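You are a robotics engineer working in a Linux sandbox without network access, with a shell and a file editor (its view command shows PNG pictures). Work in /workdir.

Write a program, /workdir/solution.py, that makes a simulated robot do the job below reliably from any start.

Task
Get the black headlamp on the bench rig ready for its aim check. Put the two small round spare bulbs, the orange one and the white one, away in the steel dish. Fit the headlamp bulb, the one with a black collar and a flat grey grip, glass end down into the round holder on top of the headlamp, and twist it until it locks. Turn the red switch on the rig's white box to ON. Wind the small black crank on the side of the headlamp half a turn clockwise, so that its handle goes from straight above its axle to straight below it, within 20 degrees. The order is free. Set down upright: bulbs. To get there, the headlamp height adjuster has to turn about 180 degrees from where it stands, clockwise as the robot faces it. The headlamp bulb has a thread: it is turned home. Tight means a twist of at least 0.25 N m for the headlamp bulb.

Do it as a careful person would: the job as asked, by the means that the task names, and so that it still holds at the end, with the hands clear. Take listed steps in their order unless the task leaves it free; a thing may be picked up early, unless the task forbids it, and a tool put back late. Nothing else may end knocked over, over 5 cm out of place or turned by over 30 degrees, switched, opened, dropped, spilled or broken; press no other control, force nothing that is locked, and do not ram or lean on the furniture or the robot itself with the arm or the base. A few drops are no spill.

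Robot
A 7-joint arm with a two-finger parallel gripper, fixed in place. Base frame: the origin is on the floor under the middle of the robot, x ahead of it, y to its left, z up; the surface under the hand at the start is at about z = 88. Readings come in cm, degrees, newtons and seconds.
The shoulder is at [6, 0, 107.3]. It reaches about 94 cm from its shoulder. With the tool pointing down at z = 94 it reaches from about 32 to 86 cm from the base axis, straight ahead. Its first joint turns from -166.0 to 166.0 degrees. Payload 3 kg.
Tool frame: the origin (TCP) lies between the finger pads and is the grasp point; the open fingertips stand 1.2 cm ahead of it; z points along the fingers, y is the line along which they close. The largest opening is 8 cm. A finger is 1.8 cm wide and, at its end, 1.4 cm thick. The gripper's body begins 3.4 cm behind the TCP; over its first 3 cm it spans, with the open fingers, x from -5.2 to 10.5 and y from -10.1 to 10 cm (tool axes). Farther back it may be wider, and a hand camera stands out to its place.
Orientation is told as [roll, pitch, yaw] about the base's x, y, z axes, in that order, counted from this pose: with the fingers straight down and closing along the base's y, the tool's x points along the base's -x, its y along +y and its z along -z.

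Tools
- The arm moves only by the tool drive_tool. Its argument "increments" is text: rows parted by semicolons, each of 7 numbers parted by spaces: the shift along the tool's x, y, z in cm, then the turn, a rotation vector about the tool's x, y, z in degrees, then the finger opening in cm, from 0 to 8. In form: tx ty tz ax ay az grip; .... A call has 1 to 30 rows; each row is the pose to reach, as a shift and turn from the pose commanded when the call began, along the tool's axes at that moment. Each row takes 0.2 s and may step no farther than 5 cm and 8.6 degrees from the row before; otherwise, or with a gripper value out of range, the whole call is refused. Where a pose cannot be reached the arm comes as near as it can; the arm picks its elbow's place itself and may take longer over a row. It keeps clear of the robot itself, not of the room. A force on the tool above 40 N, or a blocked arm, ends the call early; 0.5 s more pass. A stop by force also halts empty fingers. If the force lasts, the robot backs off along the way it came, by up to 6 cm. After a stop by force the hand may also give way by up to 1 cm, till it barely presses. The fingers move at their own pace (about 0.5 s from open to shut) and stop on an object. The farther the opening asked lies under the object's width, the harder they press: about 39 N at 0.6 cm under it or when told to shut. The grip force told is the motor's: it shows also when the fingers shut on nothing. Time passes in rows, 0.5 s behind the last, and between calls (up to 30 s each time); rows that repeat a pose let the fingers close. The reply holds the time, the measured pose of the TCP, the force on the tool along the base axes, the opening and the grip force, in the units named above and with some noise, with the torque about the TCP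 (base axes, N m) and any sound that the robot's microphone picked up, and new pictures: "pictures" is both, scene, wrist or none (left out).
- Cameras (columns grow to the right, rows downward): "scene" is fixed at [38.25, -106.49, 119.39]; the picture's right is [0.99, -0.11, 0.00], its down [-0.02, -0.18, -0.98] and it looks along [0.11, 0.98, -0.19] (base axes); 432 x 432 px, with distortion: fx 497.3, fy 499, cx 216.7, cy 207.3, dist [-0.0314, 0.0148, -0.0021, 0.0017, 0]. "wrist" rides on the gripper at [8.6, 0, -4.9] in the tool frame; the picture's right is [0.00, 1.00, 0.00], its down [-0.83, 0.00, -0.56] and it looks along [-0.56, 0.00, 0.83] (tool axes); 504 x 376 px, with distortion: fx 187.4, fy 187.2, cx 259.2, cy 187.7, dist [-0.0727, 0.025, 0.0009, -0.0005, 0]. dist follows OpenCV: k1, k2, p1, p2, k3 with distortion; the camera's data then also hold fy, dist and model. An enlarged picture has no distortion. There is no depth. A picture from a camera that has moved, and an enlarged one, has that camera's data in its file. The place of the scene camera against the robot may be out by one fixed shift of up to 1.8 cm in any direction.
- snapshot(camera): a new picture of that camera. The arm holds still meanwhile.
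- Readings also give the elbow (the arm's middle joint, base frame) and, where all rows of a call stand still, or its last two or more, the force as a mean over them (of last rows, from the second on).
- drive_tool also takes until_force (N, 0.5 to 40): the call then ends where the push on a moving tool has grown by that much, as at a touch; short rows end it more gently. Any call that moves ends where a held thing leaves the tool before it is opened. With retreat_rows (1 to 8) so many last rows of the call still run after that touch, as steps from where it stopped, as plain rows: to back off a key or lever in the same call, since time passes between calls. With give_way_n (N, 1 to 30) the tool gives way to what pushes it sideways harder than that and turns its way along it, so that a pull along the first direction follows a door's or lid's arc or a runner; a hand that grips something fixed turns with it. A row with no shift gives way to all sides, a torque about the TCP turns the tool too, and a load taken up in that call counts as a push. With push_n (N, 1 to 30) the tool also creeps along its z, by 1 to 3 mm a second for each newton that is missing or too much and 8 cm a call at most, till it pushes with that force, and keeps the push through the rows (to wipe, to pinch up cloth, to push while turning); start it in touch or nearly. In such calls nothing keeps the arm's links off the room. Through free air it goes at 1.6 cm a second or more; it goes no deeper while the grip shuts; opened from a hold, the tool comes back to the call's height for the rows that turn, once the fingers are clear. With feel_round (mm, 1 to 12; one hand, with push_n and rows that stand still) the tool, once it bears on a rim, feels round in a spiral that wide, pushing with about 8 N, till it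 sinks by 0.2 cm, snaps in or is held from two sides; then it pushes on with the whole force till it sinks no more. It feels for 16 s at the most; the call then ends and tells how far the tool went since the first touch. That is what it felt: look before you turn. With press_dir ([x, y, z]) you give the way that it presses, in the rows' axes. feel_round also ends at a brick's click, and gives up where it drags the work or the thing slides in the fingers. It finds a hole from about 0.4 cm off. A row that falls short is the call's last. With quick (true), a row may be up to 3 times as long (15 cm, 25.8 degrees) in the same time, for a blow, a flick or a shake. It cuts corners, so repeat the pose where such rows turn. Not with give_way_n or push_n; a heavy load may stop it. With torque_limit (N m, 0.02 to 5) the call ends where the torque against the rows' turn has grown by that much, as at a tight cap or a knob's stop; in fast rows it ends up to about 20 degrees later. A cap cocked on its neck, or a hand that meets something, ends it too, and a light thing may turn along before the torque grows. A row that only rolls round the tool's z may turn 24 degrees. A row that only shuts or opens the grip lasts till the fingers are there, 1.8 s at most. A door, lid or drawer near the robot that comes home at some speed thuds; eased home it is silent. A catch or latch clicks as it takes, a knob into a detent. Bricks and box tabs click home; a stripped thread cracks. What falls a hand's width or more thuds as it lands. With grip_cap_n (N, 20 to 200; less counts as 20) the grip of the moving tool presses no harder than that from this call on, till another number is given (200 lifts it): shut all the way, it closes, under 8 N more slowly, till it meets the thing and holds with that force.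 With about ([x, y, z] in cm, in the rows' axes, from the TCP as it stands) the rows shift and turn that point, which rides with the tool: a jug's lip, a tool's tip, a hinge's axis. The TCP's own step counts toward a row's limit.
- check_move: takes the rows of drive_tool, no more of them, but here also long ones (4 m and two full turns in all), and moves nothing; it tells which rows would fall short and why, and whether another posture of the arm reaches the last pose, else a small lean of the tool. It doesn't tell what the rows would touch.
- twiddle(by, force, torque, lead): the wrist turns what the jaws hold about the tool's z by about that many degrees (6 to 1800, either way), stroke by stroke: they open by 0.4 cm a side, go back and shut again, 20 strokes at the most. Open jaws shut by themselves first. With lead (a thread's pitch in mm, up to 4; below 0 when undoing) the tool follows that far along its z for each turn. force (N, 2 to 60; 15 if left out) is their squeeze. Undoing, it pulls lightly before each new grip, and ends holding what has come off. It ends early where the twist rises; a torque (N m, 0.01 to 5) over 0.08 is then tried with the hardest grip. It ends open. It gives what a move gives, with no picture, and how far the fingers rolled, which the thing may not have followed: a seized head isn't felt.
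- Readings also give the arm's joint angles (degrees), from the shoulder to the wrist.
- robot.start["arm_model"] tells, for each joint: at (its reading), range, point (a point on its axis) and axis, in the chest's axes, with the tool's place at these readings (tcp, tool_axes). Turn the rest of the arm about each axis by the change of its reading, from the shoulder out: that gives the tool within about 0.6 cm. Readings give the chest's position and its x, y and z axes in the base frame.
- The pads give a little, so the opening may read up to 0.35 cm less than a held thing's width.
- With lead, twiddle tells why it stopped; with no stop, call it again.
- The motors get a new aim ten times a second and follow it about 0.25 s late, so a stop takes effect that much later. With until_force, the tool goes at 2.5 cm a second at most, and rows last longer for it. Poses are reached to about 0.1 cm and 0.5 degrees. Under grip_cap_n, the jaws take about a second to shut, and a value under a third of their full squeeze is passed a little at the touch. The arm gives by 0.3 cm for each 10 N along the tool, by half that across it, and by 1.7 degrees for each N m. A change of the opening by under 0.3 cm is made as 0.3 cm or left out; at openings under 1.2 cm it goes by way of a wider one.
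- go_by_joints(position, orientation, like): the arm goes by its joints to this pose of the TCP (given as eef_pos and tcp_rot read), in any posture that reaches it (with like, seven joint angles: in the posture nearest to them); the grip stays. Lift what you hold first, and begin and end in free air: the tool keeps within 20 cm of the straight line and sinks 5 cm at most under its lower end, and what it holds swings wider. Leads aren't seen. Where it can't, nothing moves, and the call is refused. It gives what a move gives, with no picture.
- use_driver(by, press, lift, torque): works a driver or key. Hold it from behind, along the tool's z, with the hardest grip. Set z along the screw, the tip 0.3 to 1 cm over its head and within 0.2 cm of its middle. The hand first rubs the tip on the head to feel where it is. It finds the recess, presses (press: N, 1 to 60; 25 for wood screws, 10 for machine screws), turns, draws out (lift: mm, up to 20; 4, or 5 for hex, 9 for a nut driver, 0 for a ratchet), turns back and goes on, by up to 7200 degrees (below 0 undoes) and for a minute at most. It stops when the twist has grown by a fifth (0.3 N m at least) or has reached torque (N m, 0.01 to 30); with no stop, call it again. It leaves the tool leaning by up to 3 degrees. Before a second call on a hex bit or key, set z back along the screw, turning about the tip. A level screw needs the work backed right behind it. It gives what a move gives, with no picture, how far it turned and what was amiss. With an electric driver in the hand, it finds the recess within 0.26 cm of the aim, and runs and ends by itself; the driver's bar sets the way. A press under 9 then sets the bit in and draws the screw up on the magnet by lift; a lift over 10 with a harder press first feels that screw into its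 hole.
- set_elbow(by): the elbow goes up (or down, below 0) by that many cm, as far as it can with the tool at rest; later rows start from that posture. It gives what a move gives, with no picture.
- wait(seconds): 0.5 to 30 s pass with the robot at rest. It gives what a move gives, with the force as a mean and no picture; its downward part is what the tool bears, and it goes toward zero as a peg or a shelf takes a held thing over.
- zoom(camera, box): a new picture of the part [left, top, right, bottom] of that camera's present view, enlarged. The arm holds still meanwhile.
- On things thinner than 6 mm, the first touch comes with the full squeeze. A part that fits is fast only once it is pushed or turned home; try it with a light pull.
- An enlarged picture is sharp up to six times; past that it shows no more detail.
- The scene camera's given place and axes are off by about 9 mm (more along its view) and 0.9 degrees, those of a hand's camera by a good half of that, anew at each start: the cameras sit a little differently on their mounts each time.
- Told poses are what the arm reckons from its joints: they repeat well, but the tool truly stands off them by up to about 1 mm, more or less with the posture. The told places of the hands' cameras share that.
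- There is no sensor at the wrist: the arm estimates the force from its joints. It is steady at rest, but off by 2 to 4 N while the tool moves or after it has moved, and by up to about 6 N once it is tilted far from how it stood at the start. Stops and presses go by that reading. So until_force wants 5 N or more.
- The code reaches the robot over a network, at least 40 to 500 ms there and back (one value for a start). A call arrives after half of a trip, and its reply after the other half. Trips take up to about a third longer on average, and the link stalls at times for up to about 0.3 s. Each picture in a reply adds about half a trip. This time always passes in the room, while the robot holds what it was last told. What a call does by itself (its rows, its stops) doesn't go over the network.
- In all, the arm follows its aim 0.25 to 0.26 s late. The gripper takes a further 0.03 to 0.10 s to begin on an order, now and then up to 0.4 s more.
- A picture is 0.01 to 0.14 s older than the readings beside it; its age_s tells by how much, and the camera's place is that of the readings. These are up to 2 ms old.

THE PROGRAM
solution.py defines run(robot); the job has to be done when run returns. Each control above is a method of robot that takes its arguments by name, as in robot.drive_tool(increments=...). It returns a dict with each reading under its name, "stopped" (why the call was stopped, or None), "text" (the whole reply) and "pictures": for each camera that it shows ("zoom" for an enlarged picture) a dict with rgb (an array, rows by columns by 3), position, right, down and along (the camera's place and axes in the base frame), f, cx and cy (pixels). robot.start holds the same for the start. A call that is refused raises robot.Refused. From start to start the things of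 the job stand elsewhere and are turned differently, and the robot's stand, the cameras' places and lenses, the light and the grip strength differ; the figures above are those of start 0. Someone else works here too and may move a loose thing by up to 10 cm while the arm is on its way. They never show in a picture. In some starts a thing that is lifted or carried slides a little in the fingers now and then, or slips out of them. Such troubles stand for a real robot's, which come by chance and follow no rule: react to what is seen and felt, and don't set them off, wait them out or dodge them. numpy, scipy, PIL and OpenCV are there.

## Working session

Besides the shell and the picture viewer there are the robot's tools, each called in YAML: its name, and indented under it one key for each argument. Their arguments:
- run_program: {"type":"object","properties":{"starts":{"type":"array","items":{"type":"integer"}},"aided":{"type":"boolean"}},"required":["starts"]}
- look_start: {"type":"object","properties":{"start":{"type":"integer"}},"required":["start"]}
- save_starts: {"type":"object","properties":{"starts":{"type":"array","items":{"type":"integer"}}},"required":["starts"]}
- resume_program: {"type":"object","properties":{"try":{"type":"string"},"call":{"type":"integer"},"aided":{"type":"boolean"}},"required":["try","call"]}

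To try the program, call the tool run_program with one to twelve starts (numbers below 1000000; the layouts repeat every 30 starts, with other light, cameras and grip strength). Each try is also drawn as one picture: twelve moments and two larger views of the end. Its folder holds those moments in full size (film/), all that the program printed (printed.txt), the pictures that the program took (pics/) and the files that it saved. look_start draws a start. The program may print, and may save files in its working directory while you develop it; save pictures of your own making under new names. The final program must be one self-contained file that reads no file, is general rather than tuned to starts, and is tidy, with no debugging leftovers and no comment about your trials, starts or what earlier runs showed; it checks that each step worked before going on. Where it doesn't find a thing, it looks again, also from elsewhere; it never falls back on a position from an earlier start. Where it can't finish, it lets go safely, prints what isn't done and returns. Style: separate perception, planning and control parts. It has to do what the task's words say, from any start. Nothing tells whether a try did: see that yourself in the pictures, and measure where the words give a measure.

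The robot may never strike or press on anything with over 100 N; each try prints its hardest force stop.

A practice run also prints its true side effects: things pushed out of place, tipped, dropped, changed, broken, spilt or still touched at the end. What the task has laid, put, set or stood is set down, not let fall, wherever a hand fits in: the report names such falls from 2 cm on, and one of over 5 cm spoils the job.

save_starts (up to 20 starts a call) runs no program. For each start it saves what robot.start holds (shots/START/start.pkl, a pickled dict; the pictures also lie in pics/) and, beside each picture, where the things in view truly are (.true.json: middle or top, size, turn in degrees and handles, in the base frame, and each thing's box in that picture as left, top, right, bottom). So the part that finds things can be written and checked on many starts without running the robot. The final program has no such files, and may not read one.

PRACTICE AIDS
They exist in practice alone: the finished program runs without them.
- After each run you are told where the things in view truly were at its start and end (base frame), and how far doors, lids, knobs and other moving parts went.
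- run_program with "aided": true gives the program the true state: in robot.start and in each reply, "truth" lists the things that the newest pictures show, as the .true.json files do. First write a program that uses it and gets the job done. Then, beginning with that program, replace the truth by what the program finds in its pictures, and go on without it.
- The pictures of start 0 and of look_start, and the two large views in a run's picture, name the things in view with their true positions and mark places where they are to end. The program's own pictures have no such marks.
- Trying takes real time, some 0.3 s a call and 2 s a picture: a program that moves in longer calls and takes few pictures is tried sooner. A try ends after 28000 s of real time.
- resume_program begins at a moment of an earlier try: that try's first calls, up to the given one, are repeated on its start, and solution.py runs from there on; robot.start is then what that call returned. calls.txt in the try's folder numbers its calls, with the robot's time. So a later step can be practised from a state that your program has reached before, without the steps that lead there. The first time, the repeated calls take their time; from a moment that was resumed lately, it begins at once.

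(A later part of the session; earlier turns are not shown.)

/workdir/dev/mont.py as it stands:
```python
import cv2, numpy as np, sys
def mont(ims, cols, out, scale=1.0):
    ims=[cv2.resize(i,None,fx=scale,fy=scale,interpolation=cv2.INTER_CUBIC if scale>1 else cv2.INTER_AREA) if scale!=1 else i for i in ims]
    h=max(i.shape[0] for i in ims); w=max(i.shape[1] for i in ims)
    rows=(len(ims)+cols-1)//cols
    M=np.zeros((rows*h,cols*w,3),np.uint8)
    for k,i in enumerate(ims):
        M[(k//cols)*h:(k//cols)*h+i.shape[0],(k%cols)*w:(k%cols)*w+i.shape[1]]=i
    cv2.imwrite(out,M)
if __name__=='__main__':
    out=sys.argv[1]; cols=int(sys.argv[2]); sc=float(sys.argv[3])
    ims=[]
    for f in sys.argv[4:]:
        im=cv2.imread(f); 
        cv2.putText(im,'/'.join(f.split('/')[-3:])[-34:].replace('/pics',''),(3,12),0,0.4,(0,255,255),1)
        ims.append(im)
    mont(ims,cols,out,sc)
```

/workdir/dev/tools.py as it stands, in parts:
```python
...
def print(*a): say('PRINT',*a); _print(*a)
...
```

```bash
cd /workdir && cat src/44_moves.py src/66_handler.py
```

```text
# ---- The manoeuvres of the job -------------------------------------------------------

def by_cost(options, cost):
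    return sorted(((cost(*option), *option) for option in itertools.product(*options)))


def ways_out(rig, pose, rise):
    """Costs and pairs of poses, the nearer first, by which to leave a place low on the bench."""
    back, out = -pose.R[:, 2], -rig.R[:, 0]
    yield 0.0, pose.shifted(3 * back), pose.shifted(rise * back / back[2])
    yield 0.2, pose.shifted(3 * Z), pose.shifted(rise * Z)
    yield 0.4, pose.shifted(2.7 * Z), pose.shifted(rise * Z + 7 * out)


def spare_flip_costs(planner, name):
    """What it costs to lay a spare bulb in the dish, when it is taken from one end or the other."""
    releases = {flip: planner.choose(spare_releases(planner, name, tool_pose(0.3 * Z, flip).inv(),
                                                    planner.room.things["dish"])) for flip in (0, 180)}
    return {flip: release.cost / 2 if release else 10.0 for flip, release in releases.items()}


def spare_grasps(planner, name, flip_costs, bulb):
    """Ways to take a spare bulb across its globe."""
    opening, touches = 2 * GLOBE_RADIUS + 1.5, ("bench", name)
    options = by_cost(
        [flip_costs, range(-36, 37, 9), range(-36, 37, 9), range(-12, 13, 4)],
        lambda flip, skew, lean, side: flip_costs[flip] + (skew / 14) ** 2 + (lean / 18) ** 2 + (side / 9) ** 2)
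    grasps = []
    for _, flip, skew, lean, side in options:
        pose = tool_pose(bulb.p, heading(bulb.R[:, 0]) + skew + flip, lean)
        pose = pose.turned(pose.R[:, 0], side)
        rise = bulb.p[2] - GLOBE_RADIUS + 0.3 - lowest(placed(finger_spheres(opening), [pose]))[0]
        grasps.append(pose.shifted(rise * pose.R[:, 2] / pose.R[2, 2]))
    roomy = planner.hand_clearance(grasps, opening, touches) > planner.LEAST_CLEARANCE + 0.1
    deep = np.array([grasp.inv()(bulb.p)[2] < 0.95 for grasp in grasps])
    for (cost, *_), grasp in itertools.compress(zip(options, grasps), roomy & deep):
        for extra, near, stage in ways_out(planner.room.rig, grasp, 8.0):
            yield Manoeuvre(stage, [Leg([near, grasp], opening, touches)], cost + extra)


def rise_over(spheres, others):
    """How far each set of spheres has to rise to rest on the others."""
    apart = spheres[..., None, :] - others
    reach = (spheres[..., None, 3] + others[:, 3]) ** 2 - apart[..., 0] ** 2 - apart[..., 1] ** 2
    return np.where(reach > 0, np.sqrt(np.abs(reach)) - apart[..., 2], -5.0).max((-1, -2))


def rakes(planner, name, bulb):
    """Ways to draw a lying bulb out of a corner, with a fingertip of the open hand hooked behind it."""
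    rig, body, touches = planner.room.rig, carried(name, bulb), ("bench", name)
    out, across, radius = -rig.R[:, 0], rig.R[:, 1], KINDS[name].rest_height
    drawn = placed(body, [Pose(-pull * out) for pull in np.linspace(0.4, 2.4, 6)]).reshape(-1, 4)

    def hooks(tries):
        """Poses in which a fingertip has come down on the bulb or on the bench."""
        poses = [rig @ tool_pose(rig.inv()(bulb.p) + (x, y, 0), azimuth, lean) @ Pose(R=turn(X, side))
                 for x, y, azimuth, lean, side in tries]
        fingers = placed(finger_spheres(8), poses)
        rises = np.maximum(rise_over(fingers, body), bulb.p[2] - radius + 0.3 - lowest(fingers))
        return [pose.shifted(rise * Z) for pose, rise in zip(poses, rises)]

    def bites(poses):
        """How deep the fingertip's way cuts into the bulb; with too little, the bulb turns over."""
        fingers = placed(finger_spheres(8), poses)[:, :, None]
        apart = np.linalg.norm(fingers[..., :3] - drawn[:, :3], axis=-1)
        return (fingers[..., 3] + drawn[:, 3] - apart).max((1, 2))

    def merit(tries):
        poses = hooks(tries)
        spare = planner.hand_clearance(poses, 8, touches) - planner.LEAST_CLEARANCE - 0.1
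        tips = np.array([pose(Z - 4 * np.sign(pose.R[:, 1] @ out) * Y) for pose in poses])
        off_middle = np.abs((tips - body[:, :3].mean(0)) @ across)
        askew = np.array([pose.R[:, 1] @ across for pose in poses]) ** 2
        return (np.interp(bites(poses), (-5, 0.32, 0.8), (-25, 0.6, 0.9)) - 0.25 * off_middle - 0.5 * askew
                + np.minimum(10 * spare, 0.4 * np.minimum(spare, 0.8)))

    guesses = list(itertools.product((-5, -4, -3), (-1.5, 0, 1.5), range(-90, 121, 15), (0, 12, 24), (-8, 0, 8)))
    hook, = hooks([climb(merit, guesses, (0.8, 0.8, 10, 6, 5), 14, 240, 0.8)[0]])
    above = hook.shifted((bulb.p[2] + radius + 1.8 - hook.p[2]) * Z)
    for cost, pull in enumerate((12, 8, 5, 3) if bites([hook])[0] > 0.25 else ()):
        end = hook.shifted(pull * out)
        yield Manoeuvre(above.shifted(7 * out + 5 * Z),
                        [Leg([above.shifted(4 * out), above], 8, touches),
                         Leg([hook, end], 8, touches), Leg([end.shifted(4 * Z)], 8, touches)], cost)


def spare_releases(planner, name, held, dish):
    """Ways to lay a spare bulb's globe on the dish's floor, with room left for the other bulb."""
    room, load, width = planner.room, carried(name, held), 2 * GLOBE_RADIUS
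    first = not any(map(room.is_put_away, SPARES))
    options = by_cost([(2.9, 2.4, 1.7), range(0, 360, 30), range(0, 360, 45), (0, 0.5, 1)],
                      lambda out, bearing, skew, righted: first * (5 * (2.9 - out) + 2 * (skew != 180)) + 2 * righted)
    front, tools = np.vstack([finger_spheres(width + 1), load[:1]]), []
    for _, out, bearing, skew, righted in options:
        tool = dish @ upright(turn(Z, bearing) @ (out, 0, 0), bearing + skew) @ Pose(1.1 * X) @ held.inv()
        tool = tool.toward(tool_pose(tool.p, heading(tool.R[:, 1]) - 90), righted) if righted else tool
        tools.append(tool.shifted((BENCH_Z + DISH_FLOOR + 0.1 - lowest(placed(front, [tool]))[0]) * Z))
    gaps = planner.hand_clearance(tools, width + 1, ("bench",), load)
    for k in np.argsort([option[0] + planner.strain(gap) for option, gap in zip(options, gaps)])[:100]:
        stage = tools[k].shifted((room.floor() + 0.3 - BENCH_Z - DISH_FLOOR) * Z)
        yield Manoeuvre(stage, [Leg([tools[k]], width, ("bench",), load), Leg([stage], width + 1, ("bench",))],
                        options[k][0] + planner.strain(gaps[k]))


def rest_poses(name):
    """Costs and poses in which to leave a thing; the fallen bulb is stood up, else laid handy for that."""
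    lying = [(0, upright(KINDS[name].rest_height * Z, yaw)) for yaw in range(0, 360, 45)]
    if name != "fallen bulb":
        return lying
    return ([(0, upright(np.zeros(3), yaw) @ LAID.inv()) for yaw in range(0, 360, 45)]
            + [(10, pose) for _, pose in lying[2::4]])


def bench_rests(room, name, held):
    """Ways to set a held thing down on a free part of the bench."""
    width, load, rests = KINDS[name].grip_width, carried(name, held), rest_poses(name)
    options = by_cost([(-28, -33, -38), range(-20, 31, 5), range(len(rests))],
                      lambda x, y, k: ((x + 33) / 8) ** 2 + ((y - 5) / 15) ** 2 + rests[k][0])
    for cost, x, y, k in options:
        place = room.rig @ Pose((x, y, BENCH_Z)) @ rests[k][1]
        if room.clearance(np.array([[*place.p, 4.0]]), ("bench",)) > 0 and not room.in_dish(place.p):
            tool = place @ held.inv()
            stage = tool.shifted((room.floor() + 0.3 - BENCH_Z) * Z)
            yield Manoeuvre(stage, [Leg([tool], width, ("bench",), load), Leg([stage], width + 2, ("bench",))], cost)


def collar_grasps(rig, bulb):
    """Ways to take the fallen bulb by its collar; best from the end with the grip, to stand it up."""
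    def cost(slant, flip, side):
        handy = slant < 45 and not flip
        return (((slant - 39) / 8) ** 2 if handy else 12 + ((slant - 90) / 30) ** 2) + (side / 12) ** 2

    options = by_cost([(35, 39, 42, 50, 60, 75, 90, 105, 120), (0, 180), range(-20, 21, 10)], cost)
    for base, slant, flip, side in options:
        grasp = bulb @ tool_pose(np.zeros(3), 180, 90 - slant, 180 + flip).turned(X, side) @ Pose(-0.7 * Z)
        for extra, near, stage in ways_out(rig, grasp, 8.0):
            yield Manoeuvre(stage, [Leg([near, grasp], 2 * COLLAR_RADIUS + 1.6, moves=("fallen bulb",))], base + extra)


def bulb_grip(lean):
    """The tool's pose on the headlamp bulb's flat grip, in that bulb's frame."""
    tip = 1.2 * np.cos(np.radians(lean)) + 0.9 * np.sin(np.radians(lean))
    return tool_pose((COLLAR_Z[1] + 0.3 + tip) * Z, 0, lean)


def squared(held):
    """The headlamp bulb's pose in the tool frame once the jaws have set its grip between them."""
    pose = held.turned(held.R[:, 2], wrap(heading(held.R[1]) - 90, 180))
    return Pose(pose.p * (X + Z), pose.R)


def bulb_fittings(rig, held):
    """Ways to lower the headlamp bulb into its holder, to twist it and to let it go."""
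    load, touches = carried("headlamp bulb", held), ("holder", "headlamp", "headlamp bulb")
    for cost, azimuth in by_cost([range(26, 75, 3)], lambda azimuth: ((azimuth - 50) / 40) ** 2):
        seated = rig @ upright(SEAT_Z * Z, azimuth + 90 - heading(held.R[1])) @ held.inv()
        twist = [seated.turned(Z, -angle, rig.p) for angle in np.linspace(0, MOST_TWIST, 9)]
        yield Manoeuvre(seated.shifted((HOLDER_TOP + 2 - SEAT_Z) * Z),
                        [Leg(twist, TAB_THICKNESS, touches, load),
                         Leg([twist[-1].shifted(4 * Z)], TAB_THICKNESS + 2.4, touches)], cost)


def bulb_lean_costs(planner):
    """The leans of the hand at which the headlamp bulb can be fitted, and what each costs."""
    fittings = {lean: planner.choose(bulb_fittings(planner.room.rig, bulb_grip(lean).inv()))
                for lean in (20, 28, 35, 42, 48)}
    return {lean: fitting.cost + (lean / 25) ** 2 for lean, fitting in fittings.items() if fitting}


def bulb_grasps(lean_costs, bulb):
    """Ways to take the standing headlamp bulb at one of the leans; the jaws turn it square."""
    options = by_cost([lean_costs, (0, 180), (0, -8, 8, -16, 16)],
                      lambda lean, flip, skew: lean_costs[lean] + (skew / 8) ** 2)
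    for cost, lean, flip, skew in options:
        grasp = bulb @ upright(np.zeros(3), flip + skew) @ bulb_grip(lean)
        yield Manoeuvre(grasp.shifted(7 * Z), [Leg([grasp], TAB_THICKNESS + 2.8, ("headlamp bulb",))], cost)


def switch_turns(rig, angle):
    """Ways to take the switch's bar and turn it to ON; the jaws may begin to turn it as they shut."""
    options = by_cost([range(5, 66, 10), (0.7, 1.1, 0.3), (-16.5, -16.9), (0, 10)],
                      lambda lean, up, x, lead: ((lean - 35) / 15) ** 2 + (up - 0.7) ** 2 - 2 * (x + 16.5) + lead / 10)
    for cost, lean, up, x, lead in options:
        square = tool_pose(x * X + SWITCH_AXLE * (Y + Z) + up * Z, 0, lean)
        arc = [rig @ square.turned(X, roll, SWITCH_AXLE)
               for roll in np.linspace(angle + lead, SWITCH_ON + 3, 10)]
        stage, away = (pose @ Pose(-5 * Z) for pose in (arc[0], arc[-1]))
        yield Manoeuvre(stage, [Leg(arc[:1], 4.0, ("switch",)), Leg(arc, SWITCH_THICKNESS, ("switch",)),
                                Leg([away], 4.0, ("switch",))], cost)


def crank_strokes(rig, angle, swing):
    """Ways to take the crank's handle and wind it on by a swing, rolling with it."""
    options = by_cost([range(15, 76, 10), range(-30, 31, 10)],
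                      lambda lean, offset: ((lean - 45) / 20) ** 2 + (offset / 15) ** 2)
    opening = 2 * HANDLE_RADIUS + 2.4
    for cost, lean, offset in options:
        grip = tool_pose(crank_handle(angle, -20.0), 0, lean).turned(X, offset - swing / 2)
        arc = [rig @ grip.turned(X, part, CRANK_AXLE) for part in np.linspace(0, swing, 13)]
        stage, away = (pose @ Pose(-5.5 * Z) for pose in (arc[0], arc[-1]))
        yield Manoeuvre(stage, [Leg(arc[:1], opening, ("handle",)), Leg(arc, 2 * HANDLE_RADIUS, moves=("handle",)),
                                Leg([away], opening, moves=("handle",))], cost)


# Places (rig frame), azimuths and leans from which the hand camera looks.
SURVEY = (((-38, -8, 124), 0, 10), ((-38, -28, 112), 55, 0), ((-36, -14, 106), 85, 15),
          ((-36, -8, 112), 0, -22), ((-36, 2, 108), 0, 22), ((-38, 22, 112), -60, 0),
          ((-38, 8, 106), -95, 15), ((-34, 16, 122), 0, -5))
OUTSKIRTS = (((-38, 38, 116), 0, 0), ((-38, 56, 118), 30, 0), ((-24, 12, 112), 0, 10),
             ((-24, -18, 112), 0, 10), ((-36, -38, 112), 0, 0), ((-36, -56, 114), -30, 0))
OVER_CRANK = ((-16, 0, 120), 0, 15)
OVER_HOLDER = ((-8, -10, 118), 45, 20)
BEFORE_SWITCH = ((-24, -34, 104), 0, 35)


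def lookouts(start):
    """High poses to look out from, ever farther to both sides of where the hand began."""
    for aside in (0, -40, 0, 40, 80, 40, 0, -40, -80):
        bearing = np.clip(heading(start.p) + aside, -100, 90)
        yield tool_pose(turn(Z, bearing) @ (48, 0, 131), bearing, 28)


def station_over(rig, point):
    """A station from which the hand camera looks down on a point."""
    x, y, _ = rig.inv()(point)
    return (min(x, -29) + 1, y, 104), 0, 0


def stations(rig, station, opening):
    """A pose to look from, and stand-ins for it near by."""
    pose = rig @ tool_pose(*station)
    options = [(0, 4, -4, 8, -8), (0, 4, 9), (0, -25, 25, -50, 50)]
    for cost, x, z, yaw in by_cost(options, lambda x, z, yaw: (x * x + z * z) / 30 + (yaw / 25) ** 2):
        yield Manoeuvre(pose.turned(Z, yaw).shifted(rig.R @ (x, 0, z)), [Leg([], opening)], cost)



class Handler:
    """Takes, carries and sets down loose things, and works levers."""

    def __init__(self, scout):
        self.scout, self.pilot, self.driver = scout, scout.pilot, scout.driver
        self.planner, self.room = scout.pilot.planner, scout.room
        self.holding, self.held = None, None

    def close_in(self, name, manoeuvres, purpose):
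        """Goes to the stage of a manoeuvre at a thing, and fits it to what is seen from there.

        A thing that is out of sight from the stage is searched for; if it is found
        where it was, the manoeuvre goes by that sighting.
        """
        hidden = np.full(3, np.inf)
        for _ in range(5):
            if self.scout.locate(name) != name:
                break
            believed = self.room.things[name]
            plan = self.pilot.begin(manoeuvres(believed), purpose)
            if not self.holding and self.driver.opening < plan.legs[0].opening:
                self.driver.set_fingers(plan.legs[0].opening)
            if np.linalg.norm(believed.p - hidden) < 0.5:
                return plan
            if not self.scout.glance(name):
                hidden = believed.p
            seen = self.room.things.get(name)
            if seen is not None and believed.is_near(seen, 0.7, 8):
                plan = plan.moved(in_room=seen @ believed.inv())
                if self.planner.sweep(plan)[1] > self.planner.LEAST_CLEARANCE - 0.1:
                    return plan
        raise Failed(f"the {name} is not where it seemed to be")

    def reach(self, plan):
        """Feels its way along a manoeuvre's first leg, with the fingers open."""
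        leg = plan.legs[0]
        self.driver.set_fingers(leg.opening)
        if not self.driver.move(*leg.poses, step=0.5, until_force=8):
            self.planner.snags.append(plan.stage)
            self.back_out(plan)
            raise Failed("the hand met something on its way in")

    def back_out(self, plan):
        """Goes back toward the stage, no higher than it has to with a load."""
        driver = self.driver
        way = subdivide([plan.stage, *plan.legs[0].poses], 0.5, 4.0)[::-1] + [plan.stage]
        way = way[np.argmin([driver.aim.gap_to(pose)[0] for pose in way]):]
        if self.holding:
            free = self.planner.hand_clearance(way, driver.gap, load=driver.load) > 1.5
            free &= lowest(placed(driver.load, way)) > self.room.floor()
            way = way[:np.append(free, True).argmax() + 1]
        driver.move(*way[2::2], way[-1], step=1.1)

    def take(self, name, plan, squeeze):
        driver = self.driver
        self.reach(plan)
        driver.set_fingers(0, grip_cap_n=squeeze)
        if abs(driver.gap - KINDS[name].grip_width) > 0.4:
            driver.set_fingers(plan.legs[0].opening)
            self.back_out(plan)
            raise Failed(f"the fingers missed the {name}")
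        self.hold(name, driver.pose.inv() @ self.room.things[name])
        self.room.remove(name)
        self.back_out(plan)
        self.check_hold()

    def pick_up(self, name, grasps, squeeze):
        """Takes a lying bulb, after drawing it out of its corner if the hand has no room there."""
        for _ in range(5):
            try:
                return self.take(name, self.close_in(name, grasps, f"take the {name}"), squeeze)
            except Cramped:
                hooks = functools.partial(rakes, self.planner, name)
                try:
                    self.rake(name, self.close_in(name, hooks, f"draw the {name} out"))
                finally:
                    self.scout.search(name)
        raise Failed(f"the {name} stays in its corner")

    def rake(self, name, plan):
        """Sets a fingertip down behind a thing, and draws the thing along with it."""
        driver, (hook, end) = self.driver, plan.legs[1].poses
        self.reach(plan)
        driver.move(hook.shifted(-0.1 * Z), step=0.2, until_force=6)
        driver.move(end.shifted((driver.pose.p[2] - 0.1 - end.p[2]) * Z), step=0.3, until_force=15)
        self.room.put(name, self.room.things[name].shifted((driver.pose.p - hook.p) * (X + Y)))
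        driver.move(driver.aim.shifted(4 * Z), step=1.0)

    def hold(self, name, held):
        self.holding, self.held = name, held
        self.driver.load = carried(name, held) if name else NO_LOAD

    def check_hold(self):
        """Fails if the fingers have lost what they held, and notes where that was."""
        name, driver = self.holding, self.driver
        if name and driver.stopped:
            driver.set_fingers(0)
        if name and driver.gap < 0.5:
            self.room.note_place(name, (driver.pose @ self.held).p)
            self.hold(None, None)
            raise Failed(f"the {name} slipped out of the fingers")

    def release(self, opening):
        self.check_hold()
        self.driver.set_fingers(opening)
        self.room.put(self.holding, self.driver.pose @ self.held)
        self.hold(None, None)

    def set_down(self, plan):
        """Presses what is held lightly onto its place, eases off, lets it go and rises."""
        driver, (down, up) = self.driver, plan.legs
        place = down.poses[-1]
        driver.move(place.shifted(-0.3 * Z), step=0.25, rest=1, until_force=11)
        if not driver.pose.is_near(place, 1.6, 10):
            self.planner.snags.append(plan.stage)
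            driver.move(plan.stage, step=1.0)
            raise Failed(f"the {self.holding} did not come down on its place")
        driver.move(driver.pose.shifted(0.03 * Z), rest=1)
        self.release(up.opening)
        driver.move(*up.poses, step=1.0)

    def lay_aside(self):
        """Sets what is held down on the bench; how it has come to rest is left to be seen."""
        name = self.holding
        self.set_down(self.pilot.begin(bench_rests(self.room, name, self.held), f"set the {name} down"))
        self.room.remove(name)

    def work(self, plan):
        """Takes a lever, follows its arc, lets it go and backs off; tells how far it turned."""
        driver, (approach, arc, _) = self.driver, plan.legs
        self.reach(plan)
        for squeeze in (GENTLE_GRIP, FULL_GRIP):
            driver.set_fingers(0, grip_cap_n=squeeze)
        start = driver.pose
        if abs(driver.gap - arc.opening) < 0.6:
            driver.move(*arc.poses, step=0.5, swing=5)
        turned = rotvec(driver.pose.R @ start.R.T) @ self.room.rig.R[:, 0]
        driver.set_fingers(approach.opening)
        driver.move(driver.aim @ Pose(-5.5 * Z), step=1.0)
        return turned
```

```bash
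cd /workdir && sed -n 90,120p runs/049_start241/calls.txt | cut -c1-220; python3 dev/mont.py /tmp/m.png 3 1.0 runs/049_start241/pics/{117_wrist,118_zoom,125_zoom,136_zoom,137_wrist,138_zoom}.png
```

```text
90 168.0 s drive_tool
91 169.6 s drive_tool
92 171.2 s go_by_joints
93 172.7 s go_by_joints
94 173.1 s zoom
95 173.6 s snapshot
96 174.6 s zoom
97 175.2 s zoom
98 180.3 s go_by_joints
99 182.2 s go_by_joints
100 183.7 s go_by_joints
101 185.3 s drive_tool
102 185.7 s zoom
103 187.1 s drive_tool
104 192.7 s drive_tool
105 195.7 s drive_tool
106 202.6 s drive_tool
107 205.6 s drive_tool
108 207.3 s drive_tool
109 209.5 s go_by_joints
110 211.8 s go_by_joints
111 212.1 s zoom
112 212.6 s snapshot
113 213.6 s zoom
114 214.1 s zoom
115 217.0 s go_by_joints
116 217.3 s zoom
117 220.6 s go_by_joints
118 220.9 s zoom
119 224.4 s go_by_joints
120 224.8 s zoom
```

View /tmp/m.png

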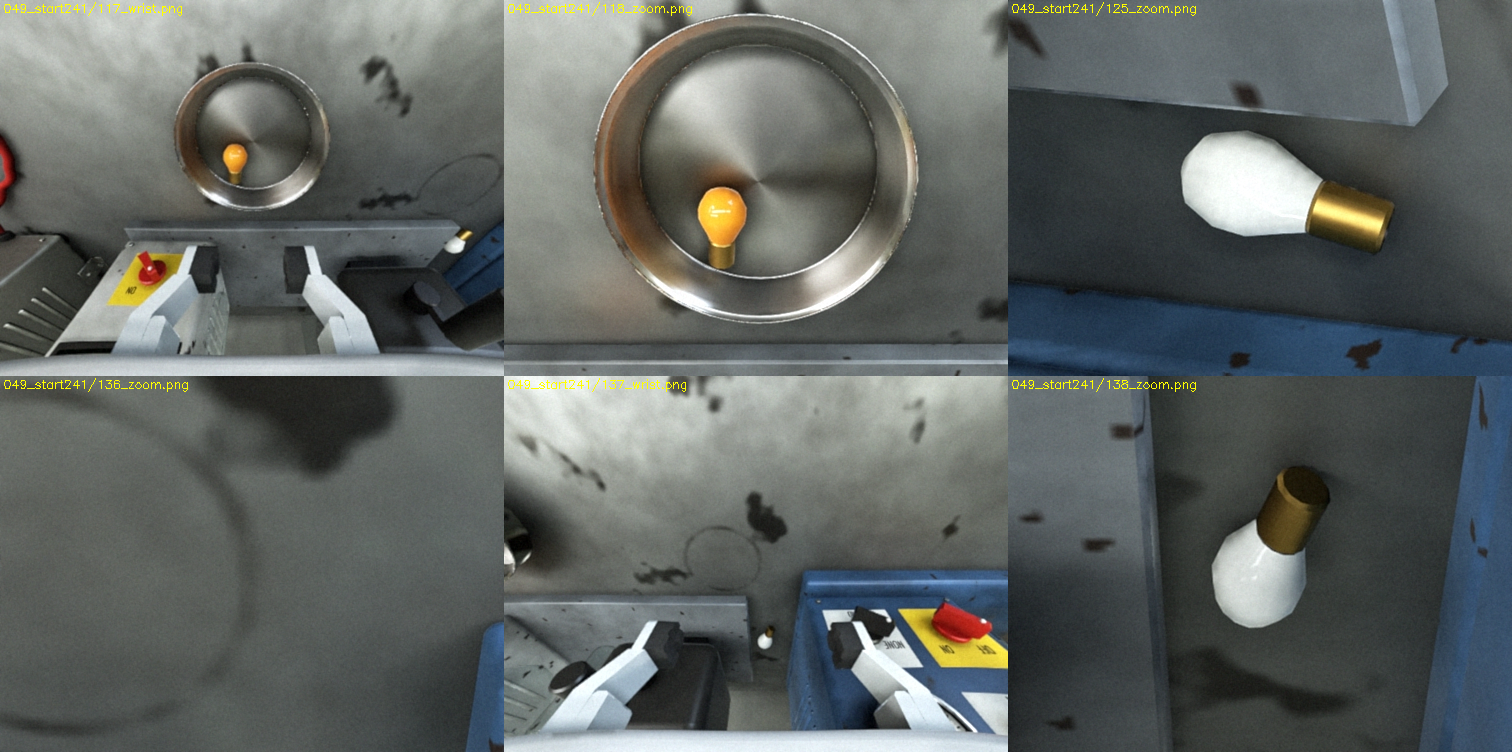

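```bash
cd /workdir && cat > solution.py <<'EOF'
def run(robot):
    r = robot.wait(seconds=0.5)
    print(r["eef_pos"], r["tcp_rot"], r["ft_force"])
EOF
cat src/40_arm.py src/42_plan.py
```

```text
# ======================================================================================
# Planning
# ======================================================================================

def finger_spheres(opening):
    """Rows of x, y, z and radius, in the tool frame, that fill the fingers."""
    parts = ((0.45, 0.75, 0.5), (0.95, 0.75, 0.5), (0.7, -0.1, 0.65),
             (1.1, -1.2, 0.65), (1.7, -2.2, 0.65), (1.9, -3.1, 0.7))
    return np.array([(x, side * (opening / 2 + out), z, radius)
                     for side in (-1, 1) for x in (-0.45, 0.45) for out, z, radius in parts])


def hand_spheres():
    """The same for the gripper's body, its camera and the flange."""
    rows = [(x, y, -4.9, 1.5) for x in (-0.7, 0.7) for y in np.linspace(-8.6, 8.6, 13)]
    rows += [(0, y, z, radius) for z, radius in ((-6.6, 2.6), (-8.6, 3.0))
             for y in np.linspace(radius - 10.3, 10.3 - radius, 8)]
    rows += [(-4.9, y, z, 0.4) for y in np.linspace(-1.85, 1.85, 5) for z in (-4.55, -6.2, -7.8)]
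    rows += [(*(turn(Y, 34) @ corner + (9.25, 0, -6.5)), 0.55)
             for corner in itertools.product((-0.8, 0.8), repeat=3)]
    rows += [(7.2, 0, -7.5, 0.8), (5.8, 0, -8.2, 0.8), (4.4, 0, -8.9, 0.8)]
    rows += [(0, 0, z, 4.6) for z in (-13.5, -17, -20.7, -24.5)]
    rows += [(x, y, z, radius) for x in (-2.1, 0, 2.1)
             for y, z, radius in ((-5.6, -12.7, 2.1), (-7.8, -12.2, 1.5))]
    return np.array(rows + [(0, 8.6, -10.2, 2.0)])


HAND = hand_spheres()
NO_LOAD = np.empty((0, 4))
MAST = np.array([-14.5, 17.0, 0.0])


def sight_spheres(opening):
    """The parts of the hand that its camera sees."""
    return np.vstack([finger_spheres(opening), HAND[(HAND[:, 0] < 1) & (HAND[:, 2] > -7)]])


def placed(spheres, poses):
    """The spheres at each of the poses."""
    centres = np.array([pose(spheres[:, :3]) for pose in poses])
    return np.dstack([centres, np.broadcast_to(spheres[:, 3], centres.shape[:2])])


def carried(name, held):
    """The spheres of a thing whose pose in the tool frame is `held`."""
    return placed(KINDS[name].spheres, [held])[0]


def lowest(spheres):
    return (spheres[..., 2] - spheres[..., 3]).min(-1)


def outside(beyond):
    """Signed distance from a box, given how far a point lies beyond it along each axis."""
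    return np.linalg.norm(np.maximum(beyond, 0), axis=-1) + np.minimum(beyond.max(-1), 0)


class Kinematics:
    """The arm's chain, for trying a way before it is driven."""

    STRAIGHT_ELBOW = 27.0

    def __init__(self, start):
        model = start["arm_model"]
        chest = Pose(start["chest position"], np.transpose(start["chest axes"]))
        self.at = np.array(model["at"])
        self.low, self.high = np.transpose(model["range"])
        self.low[3] = self.STRAIGHT_ELBOW
        self.points = chest(model["point"])
        self.axes = unit(model["axis"]) @ chest.R.T
        tool_axes = Rotation.from_matrix(np.transpose(model["tool_axes"])).as_matrix()
        self.tool = chest @ Pose(model["tcp"], tool_axes)
        self.shoulder = self.points[0]

    def chain(self, joints):
        """The tool's pose, and a point and the direction of each joint's axis."""
        turns = from_rotvec(self.axes * (joints - self.at)[:, None])
        R, p = np.eye(3), np.zeros(3)
        points, axes = np.empty((7, 3)), np.empty((7, 3))
        for k in range(7):
            points[k], axes[k] = R @ self.points[k] + p, R @ self.axes[k]
            R = R @ turns[k]
            p = points[k] - R @ self.points[k]
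        return Pose(p, R) @ self.tool, points, axes

    def jacobian(self, joints):
        tool, points, axes = self.chain(joints)
        return tool, np.vstack([np.cross(axes, tool.p - points).T / 50, axes.T])

    def follow(self, joints, goal):
        """The joints that reach a nearby pose with the least motion, or None."""
        for _ in range(12):
            tool, J = self.jacobian(joints)
            error = np.append((goal.p - tool.p) / 50, np.radians(rotvec(goal.R @ tool.R.T)))
            if np.abs(error).max() < 1e-3:
                return joints
            step = J.T @ np.linalg.solve(J @ J.T + 1e-4 * np.eye(6), error)
            joints = joints + np.degrees(step) * min(1.0, 0.3 / np.abs(step).max())
        return None

    def track(self, joints, poses):
        """The joints at each of the poses in turn, or None if one is out of reach."""
        track = []
        for pose in poses:
            joints = self.follow(joints, pose)
            if joints is None or self.margin(joints) < 0:
                return None
            track.append(joints)
        return track

    def plain_posture(self, goal):
        """Joints for a pose with the elbow up over the arm's plane, or None."""
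        joints = np.array([heading(goal.p - self.shoulder), -10, 0, 110, 0, 80, 0])
        tool = self.chain(joints)[0]
        joints[6] -= wrap(heading(goal.R[:, 1]) - heading(tool.R[:, 1]))
        for pose in subdivide([self.chain(joints)[0], goal], 10, 15):
            joints = self.follow(joints, pose)
            if joints is None:
                return None
        middle = (self.low[6] + self.high[6]) / 2
        return np.append(joints[:6], middle + wrap(joints[6] - middle))

    def swivels(self, joints, goal, steps=5):
        """These joints, then others for the same pose with the elbow ever farther out."""
        yield joints
        way = np.linalg.svd(self.jacobian(joints)[1])[2][-1]
        fronts = [(joints, way), (joints, -way)]
        for _ in range(steps):
            reached, fronts = fronts, []
            for joints, last_way in reached:
                way = np.linalg.svd(self.jacobian(joints)[1])[2][-1]
                way *= np.sign(way @ last_way)
                joints = self.follow(joints + 20 * way, goal)
                if joints is not None:
                    fronts.append((joints, way))
                    yield joints

    def margin(self, joints):
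        """Degrees left to the nearest joint limit or to the stretched elbow."""
        return min((joints - self.low).min(), (self.high - joints).min())

    def agility(self, joints):
        """How readily the tool moves in its worst direction; 0 in a singular posture."""
        return np.linalg.svd(self.jacobian(joints)[1], compute_uv=False)[-1]

    def link_spheres(self, joints):
        """Spheres that fill the wrist, the forearm and the elbow."""
        _, points, axes = self.chain(joints)
        wrist, along, side = points[5], axes[4], axes[5]
        parts = ((0, -0.8, 5.0), (0, 4, 5.2), (0, 8.2, 5.0), (6, 9, 3.4), (11, 8.3, 3.4),
                 (17, 5, 4.6), (22, 0, 5.8), (30, 0, 5.8))
        rows = [(*(wrist - back * along + out * side), radius) for back, out, radius in parts]
        return np.array(rows + [(*points[3], 8.5), (*(points[0] + 24 * axes[2]), 6.5)])


def crank_handle(angle, x):
    """The handle's axis at depth x, with the crank wound clockwise from straight up."""
    return x * X + CRANK_AXLE * (Y + Z) + CRANK_RADIUS * turn(X, angle)[:, 2]


class Room:
    """The rig with what stands round it, as obstacles."""

    def __init__(self, rig, shoulder):
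        self.things, self.last_places, self.crank = {}, {}, 0.0
        self.tubes = {"robot": Tube(Pose(shoulder * (X + Y)), 10.0, shoulder[2] + 6),
                      "mast": Tube(Pose(MAST), 3.0, 165.0),
                      "mast head": Tube(Pose(MAST + 152 * Z), 10.0, 16.0)}
        self.set_rig(rig)

    def set_rig(self, rig):
        self.rig = rig
        self.tubes["holder"] = Tube(rig @ Pose(100 * Z), HOLDER_RADIUS, HOLDER_TOP - 100)
        self.tubes["switch"] = Tube(rig @ Pose(SWITCH_AXLE, turn(Y, -90)), 2.0, 2.9)
        self.tubes["hub"] = Tube(rig @ Pose(CRANK_AXLE, turn(Y, -90)), 1.35, 2.9)
        self.set_crank(self.crank)

    def set_crank(self, angle):
        self.crank = angle
        root = Pose(crank_handle(angle, CRANK_AXLE[0]), turn(Y, -90))
        self.tubes["handle"] = Tube(self.rig @ root, HANDLE_RADIUS, CRANK_AXLE[0] - HANDLE_X[0])

    def put(self, name, pose):
        """Notes where a thing is; the dish takes along what lies in it."""
        if name == "dish":
            for spare in filter(self.is_put_away, SPARES):
                self.put(spare, self.things[spare].shifted(pose.p - self.last_places["dish"]))
        hull = KINDS[name].hull
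        self.things[name], self.tubes[name] = pose, replace(hull, frame=pose @ hull.frame)
        self.note_place(name, pose.p)

    def note_place(self, name, place):
        self.last_places.update(dict.fromkeys(forms(name), place))

    def remove(self, name):
        self.things.pop(name, None)
        self.tubes.pop(name, None)

    def in_dish(self, points):
        dish = self.last_places.get("dish", np.full(3, np.inf))
        return np.linalg.norm((points - dish)[..., :2], axis=-1) < DISH_BORE

    def is_put_away(self, name):
        return name in self.things and bool(self.in_dish(self.things[name].p))

    def floor(self):
        """The height above which the hand is clear of loose things, wherever they are."""
        bulb = self.things.get("headlamp bulb")
        fitted = bulb is not None and bulb.p[2] > SEAT_Z - 1
        return BENCH_Z + (DISH_HEIGHT if fitted else TAB_TOP) + 0.5

    def gaps(self, spheres, ignore=()):
        """The distance of each sphere from each obstacle."""
        centres, radii, gaps = spheres[..., :3], spheres[..., 3], {}
        in_rig = self.rig.inv()(centres)
        for name, (low, high) in FIXTURES.items():
            if name not in ignore:
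                gaps[name] = outside(np.maximum(low - in_rig, in_rig - high)) - radii
        for name, tube in self.tubes.items():
            if name not in ignore:
                x, y, z = np.moveaxis(tube.frame.inv()(centres), -1, 0)
                r = np.hypot(x, y)
                bore = tube.bore + tube.flare * z / tube.length if tube.bore else -np.inf
                across = np.maximum(r - tube.radius, bore - r)
                gaps[name] = outside(np.stack([across, np.maximum(-z, z - tube.length)], -1)) - radii
        return gaps

    def clearance(self, spheres, ignore=()):
        """The least gap within each set of spheres."""
        return np.min([gap.min(-1) for gap in self.gaps(spheres, ignore).values()], 0)

    def is_free(self, points, ignore):
        """Whether there is room for a small thing at each of the points."""
        spheres = np.column_stack([points, np.full(len(points), 0.4)])
        return self.clearance(spheres[:, None], ignore) > 0

    def support(self, points):
        """The height of what a small thing would lie on at each of the points."""
        x, y, _ = np.moveaxis(self.rig.inv()(points), -1, 0)
        height = BENCH_Z + DISH_FLOOR * self.in_dish(points)
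        for low, high in (FIXTURES["rig plate"], FIXTURES["blue plate"]):
            height = np.where((x > low[0]) & (y > low[1]) & (y < high[1]), high[2], height)
        return height

    def hides(self, eye, points):
        """Whether one of the big boxes lies between a camera and each point."""
        eye, points = self.rig.inv()(eye), self.rig.inv()(points)
        hidden = np.zeros(points.shape[:-1], bool)
        for name in ("white box", "headlamp", "blue box", "blue controls"):
            low, high = ((np.array(corner) - eye) / (points - eye + 1e-9) for corner in FIXTURES[name])
            enters, leaves = np.minimum(low, high).max(-1), np.maximum(low, high).min(-1)
            hidden |= (enters < leaves) & (enters < 1) & (leaves > 0)
        return hidden



# ---- Choosing among manoeuvres, and the way to them ----------------------------------

@dataclass
class Leg:
    """Poses to go through: the opening, what fingers and load may touch, and what moves along."""
    poses: list
    opening: float
    touches: tuple = ()
    load: np.ndarray = field(default_factory=lambda: NO_LOAD)
    moves: tuple = ()


@dataclass
class Manoeuvre:
    """Legs that begin at a stage in free air."""
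    stage: Pose
    legs: list
    cost: float = 0.0
    joints: np.ndarray = None
    clearance: float = 0.0

    def moved(self, in_room=Pose(), in_hand=Pose()):
        """The same manoeuvre after its object has moved in the room or in the hand."""
        legs = [replace(leg, poses=[in_room @ pose @ in_hand.inv() for pose in leg.poses]) for leg in self.legs]
        return replace(self, stage=in_room @ self.stage @ in_hand.inv(), legs=legs)


def joint_distance(a, b):
    """Degrees between postures; the wrist's joints count less, as they move less."""
    return np.linalg.norm((a - b) * (1, 1, 0.8, 0.8, 0.5, 0.5, 0.35), axis=-1)


def shortest_path(nodes, is_open):
    """The postures on the shortest open way from the first node to the second, or None."""
    lengths = joint_distance(nodes, nodes[:, None]) + 15
    while True:
        following = dijkstra(lengths, indices=1, return_predecessors=True)[1]
        path = [0]
        while following[path[-1]] >= 0:
            path.append(following[path[-1]])
        shut = next((link for link in itertools.pairwise(path) if not is_open(*sorted(link))), None)
        if shut is None:
            return list(nodes[path]) if len(path) > 1 else None
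        lengths[shut] = lengths[shut[::-1]] = np.inf


class Planner:
    """Tries motions on a model of the arm and the room; it shuns the stages in `snags`."""

    LEAST_CLEARANCE, GOOD_CLEARANCE, TRAVEL_CLEARANCE = 0.3, 1.5, 2.5
    LEAST_MARGIN, GOOD_MARGIN = 4.0, 18.0
    GOOD_AGILITY = 0.14

    def __init__(self, arm, room):
        self.arm, self.room = arm, room
        self.snags, self.random = [], np.random.default_rng(0)

    def hand_clearance(self, poses, opening, touches=(), load=NO_LOAD, moves=()):
        """The clearance of the hand and its load at each pose."""
        front = np.vstack([finger_spheres(opening), load])
        return np.minimum(self.room.clearance(placed(HAND, poses), moves),
                          self.room.clearance(placed(front, poses), touches + moves))

    def link_clearance(self, track):
        return self.room.clearance(np.array([self.arm.link_spheres(q) for q in track])).min()

    def strain(self, clearance, margin=np.inf, agility=np.inf):
        """The cost of coming near things, joint limits or singular postures."""
        if clearance < self.LEAST_CLEARANCE or margin < self.LEAST_MARGIN:
            return np.inf
        return (4 * max(self.GOOD_CLEARANCE - clearance, 0) ** 2
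                + (max(self.GOOD_MARGIN - margin, 0) / 8) ** 2
                + (max(self.GOOD_AGILITY - agility, 0) / 0.05) ** 2)

    def sweep(self, manoeuvre):
        """The poses along a manoeuvre, and the hand's least clearance there."""
        poses, clearance = [manoeuvre.stage], np.inf
        for leg in manoeuvre.legs:
            more = subdivide([poses[-1], *leg.poses], 1.5, 8.0)
            gaps = self.hand_clearance([poses[-1], *more], leg.opening, leg.touches, leg.load, leg.moves)
            poses, clearance = poses + more, min(clearance, gaps.min())
        return poses, clearance

    def arm_strain(self, joints, poses):
        track = self.arm.track(joints, [*poses[:-1:2], poses[-1]])
        if track is None:
            return np.inf
        return self.strain(self.link_clearance(track) - 0.3, min(map(self.arm.margin, track)),
                           min(map(self.arm.agility, track)))

    def posture(self, poses):
        """The best joints to begin these poses with, and their strain."""
        best, least = None, np.inf
        plain = self.arm.plain_posture(poses[0])
        for rank, joints in enumerate([] if plain is None else self.arm.swivels(plain, poses[0])):
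            if least <= 0.2 * rank:
                break
            strain = 0.2 * rank + self.arm_strain(joints, poses)
            if strain < least:
                best, least = joints, strain
        return best, least

    def choose(self, manoeuvres, patience=20):
        """The manoeuvre of least cost and strain; they have to come by rising cost."""
        best, least, rated = None, np.inf, []

        def settle(bound):
            nonlocal best, least, patience
            rated.sort(key=lambda entry: entry[0])
            while rated and rated[0][0] <= bound and rated[0][0] < least - 0.2 and patience > 0:
                cost, manoeuvre, poses = rated.pop(0)
                manoeuvre.joints, strain = self.posture(poses)
                patience -= 1 if best else 0.25
                if cost + strain < least:
                    best, least = manoeuvre, cost + strain

        for manoeuvre in manoeuvres:
            if manoeuvre.cost >= least - 0.2 or patience <= 0:
                break
            if any(manoeuvre.stage.is_near(stage, 0.5, 4) for stage in self.snags):
                continue
            poses, manoeuvre.clearance = self.sweep(manoeuvre)
            rated.append((manoeuvre.cost + self.strain(manoeuvre.clearance), manoeuvre, poses))
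            settle(manoeuvre.cost + 0.5)
        settle(1e3)
        return best and replace(best, cost=least)

    def detours(self, joints):
        """Postures near these joints: with the elbow swung, or the hand drawn back or raised."""
        pose, out = self.arm.chain(joints)[0], -self.room.rig.R[:, 0]
        yield from itertools.islice(self.arm.swivels(joints, pose, 7), 1, None)
        for way, length in itertools.product((-pose.R[:, 2], Z, out, unit(Z + out)), (6, 16)):
            track = self.arm.track(joints, subdivide([pose, pose.shifted(length * way)], 6, 10))
            if track:
                yield track[-1]

    def hubs(self):
        """Postures with the hand high over the bench."""
        for y, z, lean in itertools.product((-25, 0, 20), (112, 128), (0, 25)):
            joints = self.arm.plain_posture(self.room.rig @ tool_pose((-34, y, z), 0, lean))
            if joints is not None:
                yield joints

    def strays(self, first, last):
        """Postures picked at random round the way from one to the other, with the hand over the bench."""
        between = first + self.random.random((1000, 1)) * (last - first)
        for joints in between + self.random.normal(0, 30, between.shape):
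            x, y, z = self.room.rig.inv()(self.arm.chain(joints)[0].p)
            if BENCH_X[0] < x < BENCH_X[1] and BENCH_Y[0] < y < BENCH_Y[1] and 105 < z < 135:
                yield joints

    def swing_test(self, first, last, opening, load):
        """A test of whether the joints can go straight from one posture to another.

        The arm has to keep well clear of things and above the loose ones, except that near
        the first and the last posture it needs little more room than it has there.
        """
        parts = np.vstack([HAND, finger_spheres(opening), load])

        def room_at(track):
            spheres = placed(parts, [self.arm.chain(joints)[0] for joints in track])
            links = np.array([self.arm.link_spheres(joints) for joints in track])
            return spheres, np.array([self.room.clearance(spheres) - self.TRAVEL_CLEARANCE,
                                      self.room.clearance(links) - self.TRAVEL_CLEARANCE,
                                      lowest(spheres) - self.room.floor()])

        ends, at_ends = room_at([first, last])

        def is_clear(a, b):
            spheres, spare = room_at(np.linspace(a, b, int(joint_distance(a, b) / 3) + 2))
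            away = np.linalg.norm(spheres[:, None] - ends, axis=-1).max(-1)
            wanted = np.minimum(at_ends[:, None] - 0.3 + 0.05 * away, 0).min(-1)
            return bool(np.all(spare >= wanted))

        return is_clear

    def route(self, first, last, opening, load):
        """Postures by which the joints can swing from the first to the last, or None."""
        is_clear, nodes = self.swing_test(first, last, opening, load), [first, last]
        is_open = functools.cache(lambda i, j: is_clear(nodes[i], nodes[j]))
        handy = itertools.chain(self.detours(first), self.detours(last), self.hubs())
        for postures, count in (((), 0), (handy, None), (self.strays(first, last), 30)):
            usable = (q for q in postures if self.arm.margin(q) > self.LEAST_MARGIN and is_clear(q, q))
            nodes += itertools.islice(usable, count)
            path = shortest_path(np.array(nodes), is_open)
            if path is not None:
                return path
        return None
```

resume_program:
  try: "049_start241"
  call: 102

```text
start 241: the program ran to its end; ended at 187 s after 1 calls; force stops 0; side effects: none; picture: runs/050_start241/film.png
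truly, at the start (base frame, cm): indicator bulb middle [40.9, 39.0, 89.2], turned -50.0 degrees; steel parts dish middle [45.1, 22.5, 90.1], turned 0.0 degrees; brake light bulb middle [32.8, 59.4, 89.2], turned 20.0 degrees; headlamp bulb holder middle [50.9, 58.0, 106.4], turned 135.0 degrees; headlamp rig switch middle [64.1, 23.1, 96.0], turned to 0.0 degrees (shut 0.0, open 90.0); headlamp height adjuster middle [40.0, 45.7, 101.3], turned to -0.0 degrees (shut 0.0, open 360.0)
truly, at the end (base frame, cm): indicator bulb middle [48.1, 22.6, 90.6], turned -142.0 degrees; steel parts dish middle [45.1, 22.5, 90.1], turned 0.0 degrees; brake light bulb middle [32.8, 59.4, 89.2], turned 20.0 degrees; headlamp bulb holder middle [50.9, 58.0, 106.4], turned 135.0 degrees; headlamp rig switch middle [64.1, 23.1, 96.0], turned to 0.0 degrees (shut 0.0, open 90.0); headlamp height adjuster middle [40.0, 45.7, 101.3], turned to -0.0 degrees (shut 0.0, open 360.0); alternator load dial middle [19.2, 60.9, 97.0], turned to 0.0 degrees (shut 0.0, open 120.0); alternator rig switch middle [12.5, 67.7, 97.0], turned to 0.0 degrees (shut 0.0, open 90.0); belt tension knob middle [12.5, 67.7, 106.0], turned to -0.0 degrees (shut 0.0, open 90.0); headlamp bulb middle [50.9, 58.0, 108.4], turned -175.0 degrees; headlamp reflector middle [55.6, 49.4, 99.0], turned to -0.0 degrees (shut 0.0, open 360.0); idler pulley middle [25.3, 38.4, 67.1], turned -41.0 degrees; bulb drawer middle [4.4, 63.8, 68.7], slid to 0.0 (shut 0.0, open 40.0); large ball bearing middle [33.2, 30.8, 66.8], turned -43.0 degrees; rig alternator pulley middle [6.4, 85.6, 99.5], turned to 0.0 degrees (shut 0.0, open 360.0); pulley drawer middle [41.1, 27.0, 68.7], slid to 0.0 (shut 0.0, open 40.0)
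truly, parts that move: headlamp rig switch turns from 0 (shut) to 90 (open) degrees: 0 at the start, 0 to 0 on the way, 0 at the end; headlamp height adjuster turns from 0 (shut) to 360 (open) degrees: -0 at the start, -0 to -0 on the way, -0 at the end; belt tension knob turns from 0 (shut) to 90 (open) degrees: -0 at the start, -0 to -0 on the way, -0 at the end; alternator load dial turns from 0 (shut) to 120 (open) degrees: 0 at the start, 0 to 0 on the way, 0 at the end; headlamp reflector turns from 0 (shut) to 360 (open) degrees: -0 at the start, -0 to -0 on the way, -0 at the end; pulley drawer slides from 0 (shut) to 400 (open) mm: 0 at the start, 0 to 0 on the way, 0 at the end; alternator rig switch turns from 0 (shut) to 90 (open) degrees: 0 at the start, 0 to 0 on the way, 0 at the end; rig alternator pulley turns from 0 (shut) to 360 (open) degrees: 0 at the start, 0 to 0 on the way, 0 at the end
[26.59, 52.99, 97.29] [-8.1, -7.2, 137.2] [-1.1, 0.9, -0.7]
```

resume_program:
  try: "049_start241"
  call: 104

```text
start 241: the program ran to its end; ended at 194 s after 1 calls; force stops 0; side effects: none; picture: runs/051_start241/film.png
truly, at the start (base frame, cm): indicator bulb middle [40.9, 39.0, 89.2], turned -50.0 degrees; steel parts dish middle [45.1, 22.5, 90.1], turned 0.0 degrees; brake light bulb middle [32.8, 59.4, 89.2], turned 20.0 degrees; headlamp bulb holder middle [50.9, 58.0, 106.4], turned 135.0 degrees; headlamp rig switch middle [64.1, 23.1, 96.0], turned to 0.0 degrees (shut 0.0, open 90.0); headlamp height adjuster middle [40.0, 45.7, 101.3], turned to -0.0 degrees (shut 0.0, open 360.0)
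truly, at the end (base frame, cm): indicator bulb middle [48.1, 22.6, 90.6], turned -142.0 degrees; steel parts dish middle [45.1, 22.5, 90.1], turned 0.0 degrees; brake light bulb middle [36.3, 63.4, 89.2], turned 23.0 degrees; headlamp bulb holder middle [50.9, 58.0, 106.4], turned 135.0 degrees; headlamp rig switch middle [64.1, 23.1, 96.0], turned to 0.0 degrees (shut 0.0, open 90.0); headlamp height adjuster middle [40.0, 45.7, 101.3], turned to -0.0 degrees (shut 0.0, open 360.0); alternator load dial middle [19.2, 60.9, 97.0], turned to 0.0 degrees (shut 0.0, open 120.0); alternator rig switch middle [12.5, 67.7, 97.0], turned to 0.0 degrees (shut 0.0, open 90.0); headlamp bulb middle [50.9, 58.0, 108.4], turned -175.0 degrees; belt tension knob middle [12.5, 67.7, 106.0], turned to -0.0 degrees (shut 0.0, open 90.0); headlamp reflector middle [55.6, 49.4, 99.0], turned to -0.0 degrees (shut 0.0, open 360.0); idler pulley middle [25.3, 38.4, 67.1], turned -41.0 degrees; bulb drawer middle [4.4, 63.8, 68.7], slid to 0.0 (shut 0.0, open 40.0); large ball bearing middle [33.2, 30.8, 66.8], turned -43.0 degrees; rig alternator pulley middle [6.4, 85.6, 99.5], turned to 0.0 degrees (shut 0.0, open 360.0); pulley drawer middle [41.1, 27.0, 68.7], slid to 0.0 (shut 0.0, open 40.0)
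truly, parts that move: headlamp rig switch turns from 0 (shut) to 90 (open) degrees: 0 at the start, 0 to 0 on the way, 0 at the end; headlamp height adjuster turns from 0 (shut) to 360 (open) degrees: -0 at the start, -0 to -0 on the way, -0 at the end; alternator load dial turns from 0 (shut) to 120 (open) degrees: 0 at the start, 0 to 0 on the way, 0 at the end; alternator rig switch turns from 0 (shut) to 90 (open) degrees: 0 at the start, 0 to 0 on the way, 0 at the end; belt tension knob turns from 0 (shut) to 90 (open) degrees: -0 at the start, -0 to -0 on the way, -0 at the end; headlamp reflector turns from 0 (shut) to 360 (open) degrees: -0 at the start, -0 to -0 on the way, -0 at the end; bulb drawer slides from 0 (shut) to 400 (open) mm: 0 at the start, 0 to 0 on the way, 0 at the end; rig alternator pulley turns from 0 (shut) to 360 (open) degrees: 0 at the start, 0 to 0 on the way, 0 at the end
[31.5, 58.07, 92.28] [-8.2, -7.5, 139.8] [-0.2, -0.4, -1.2]
```

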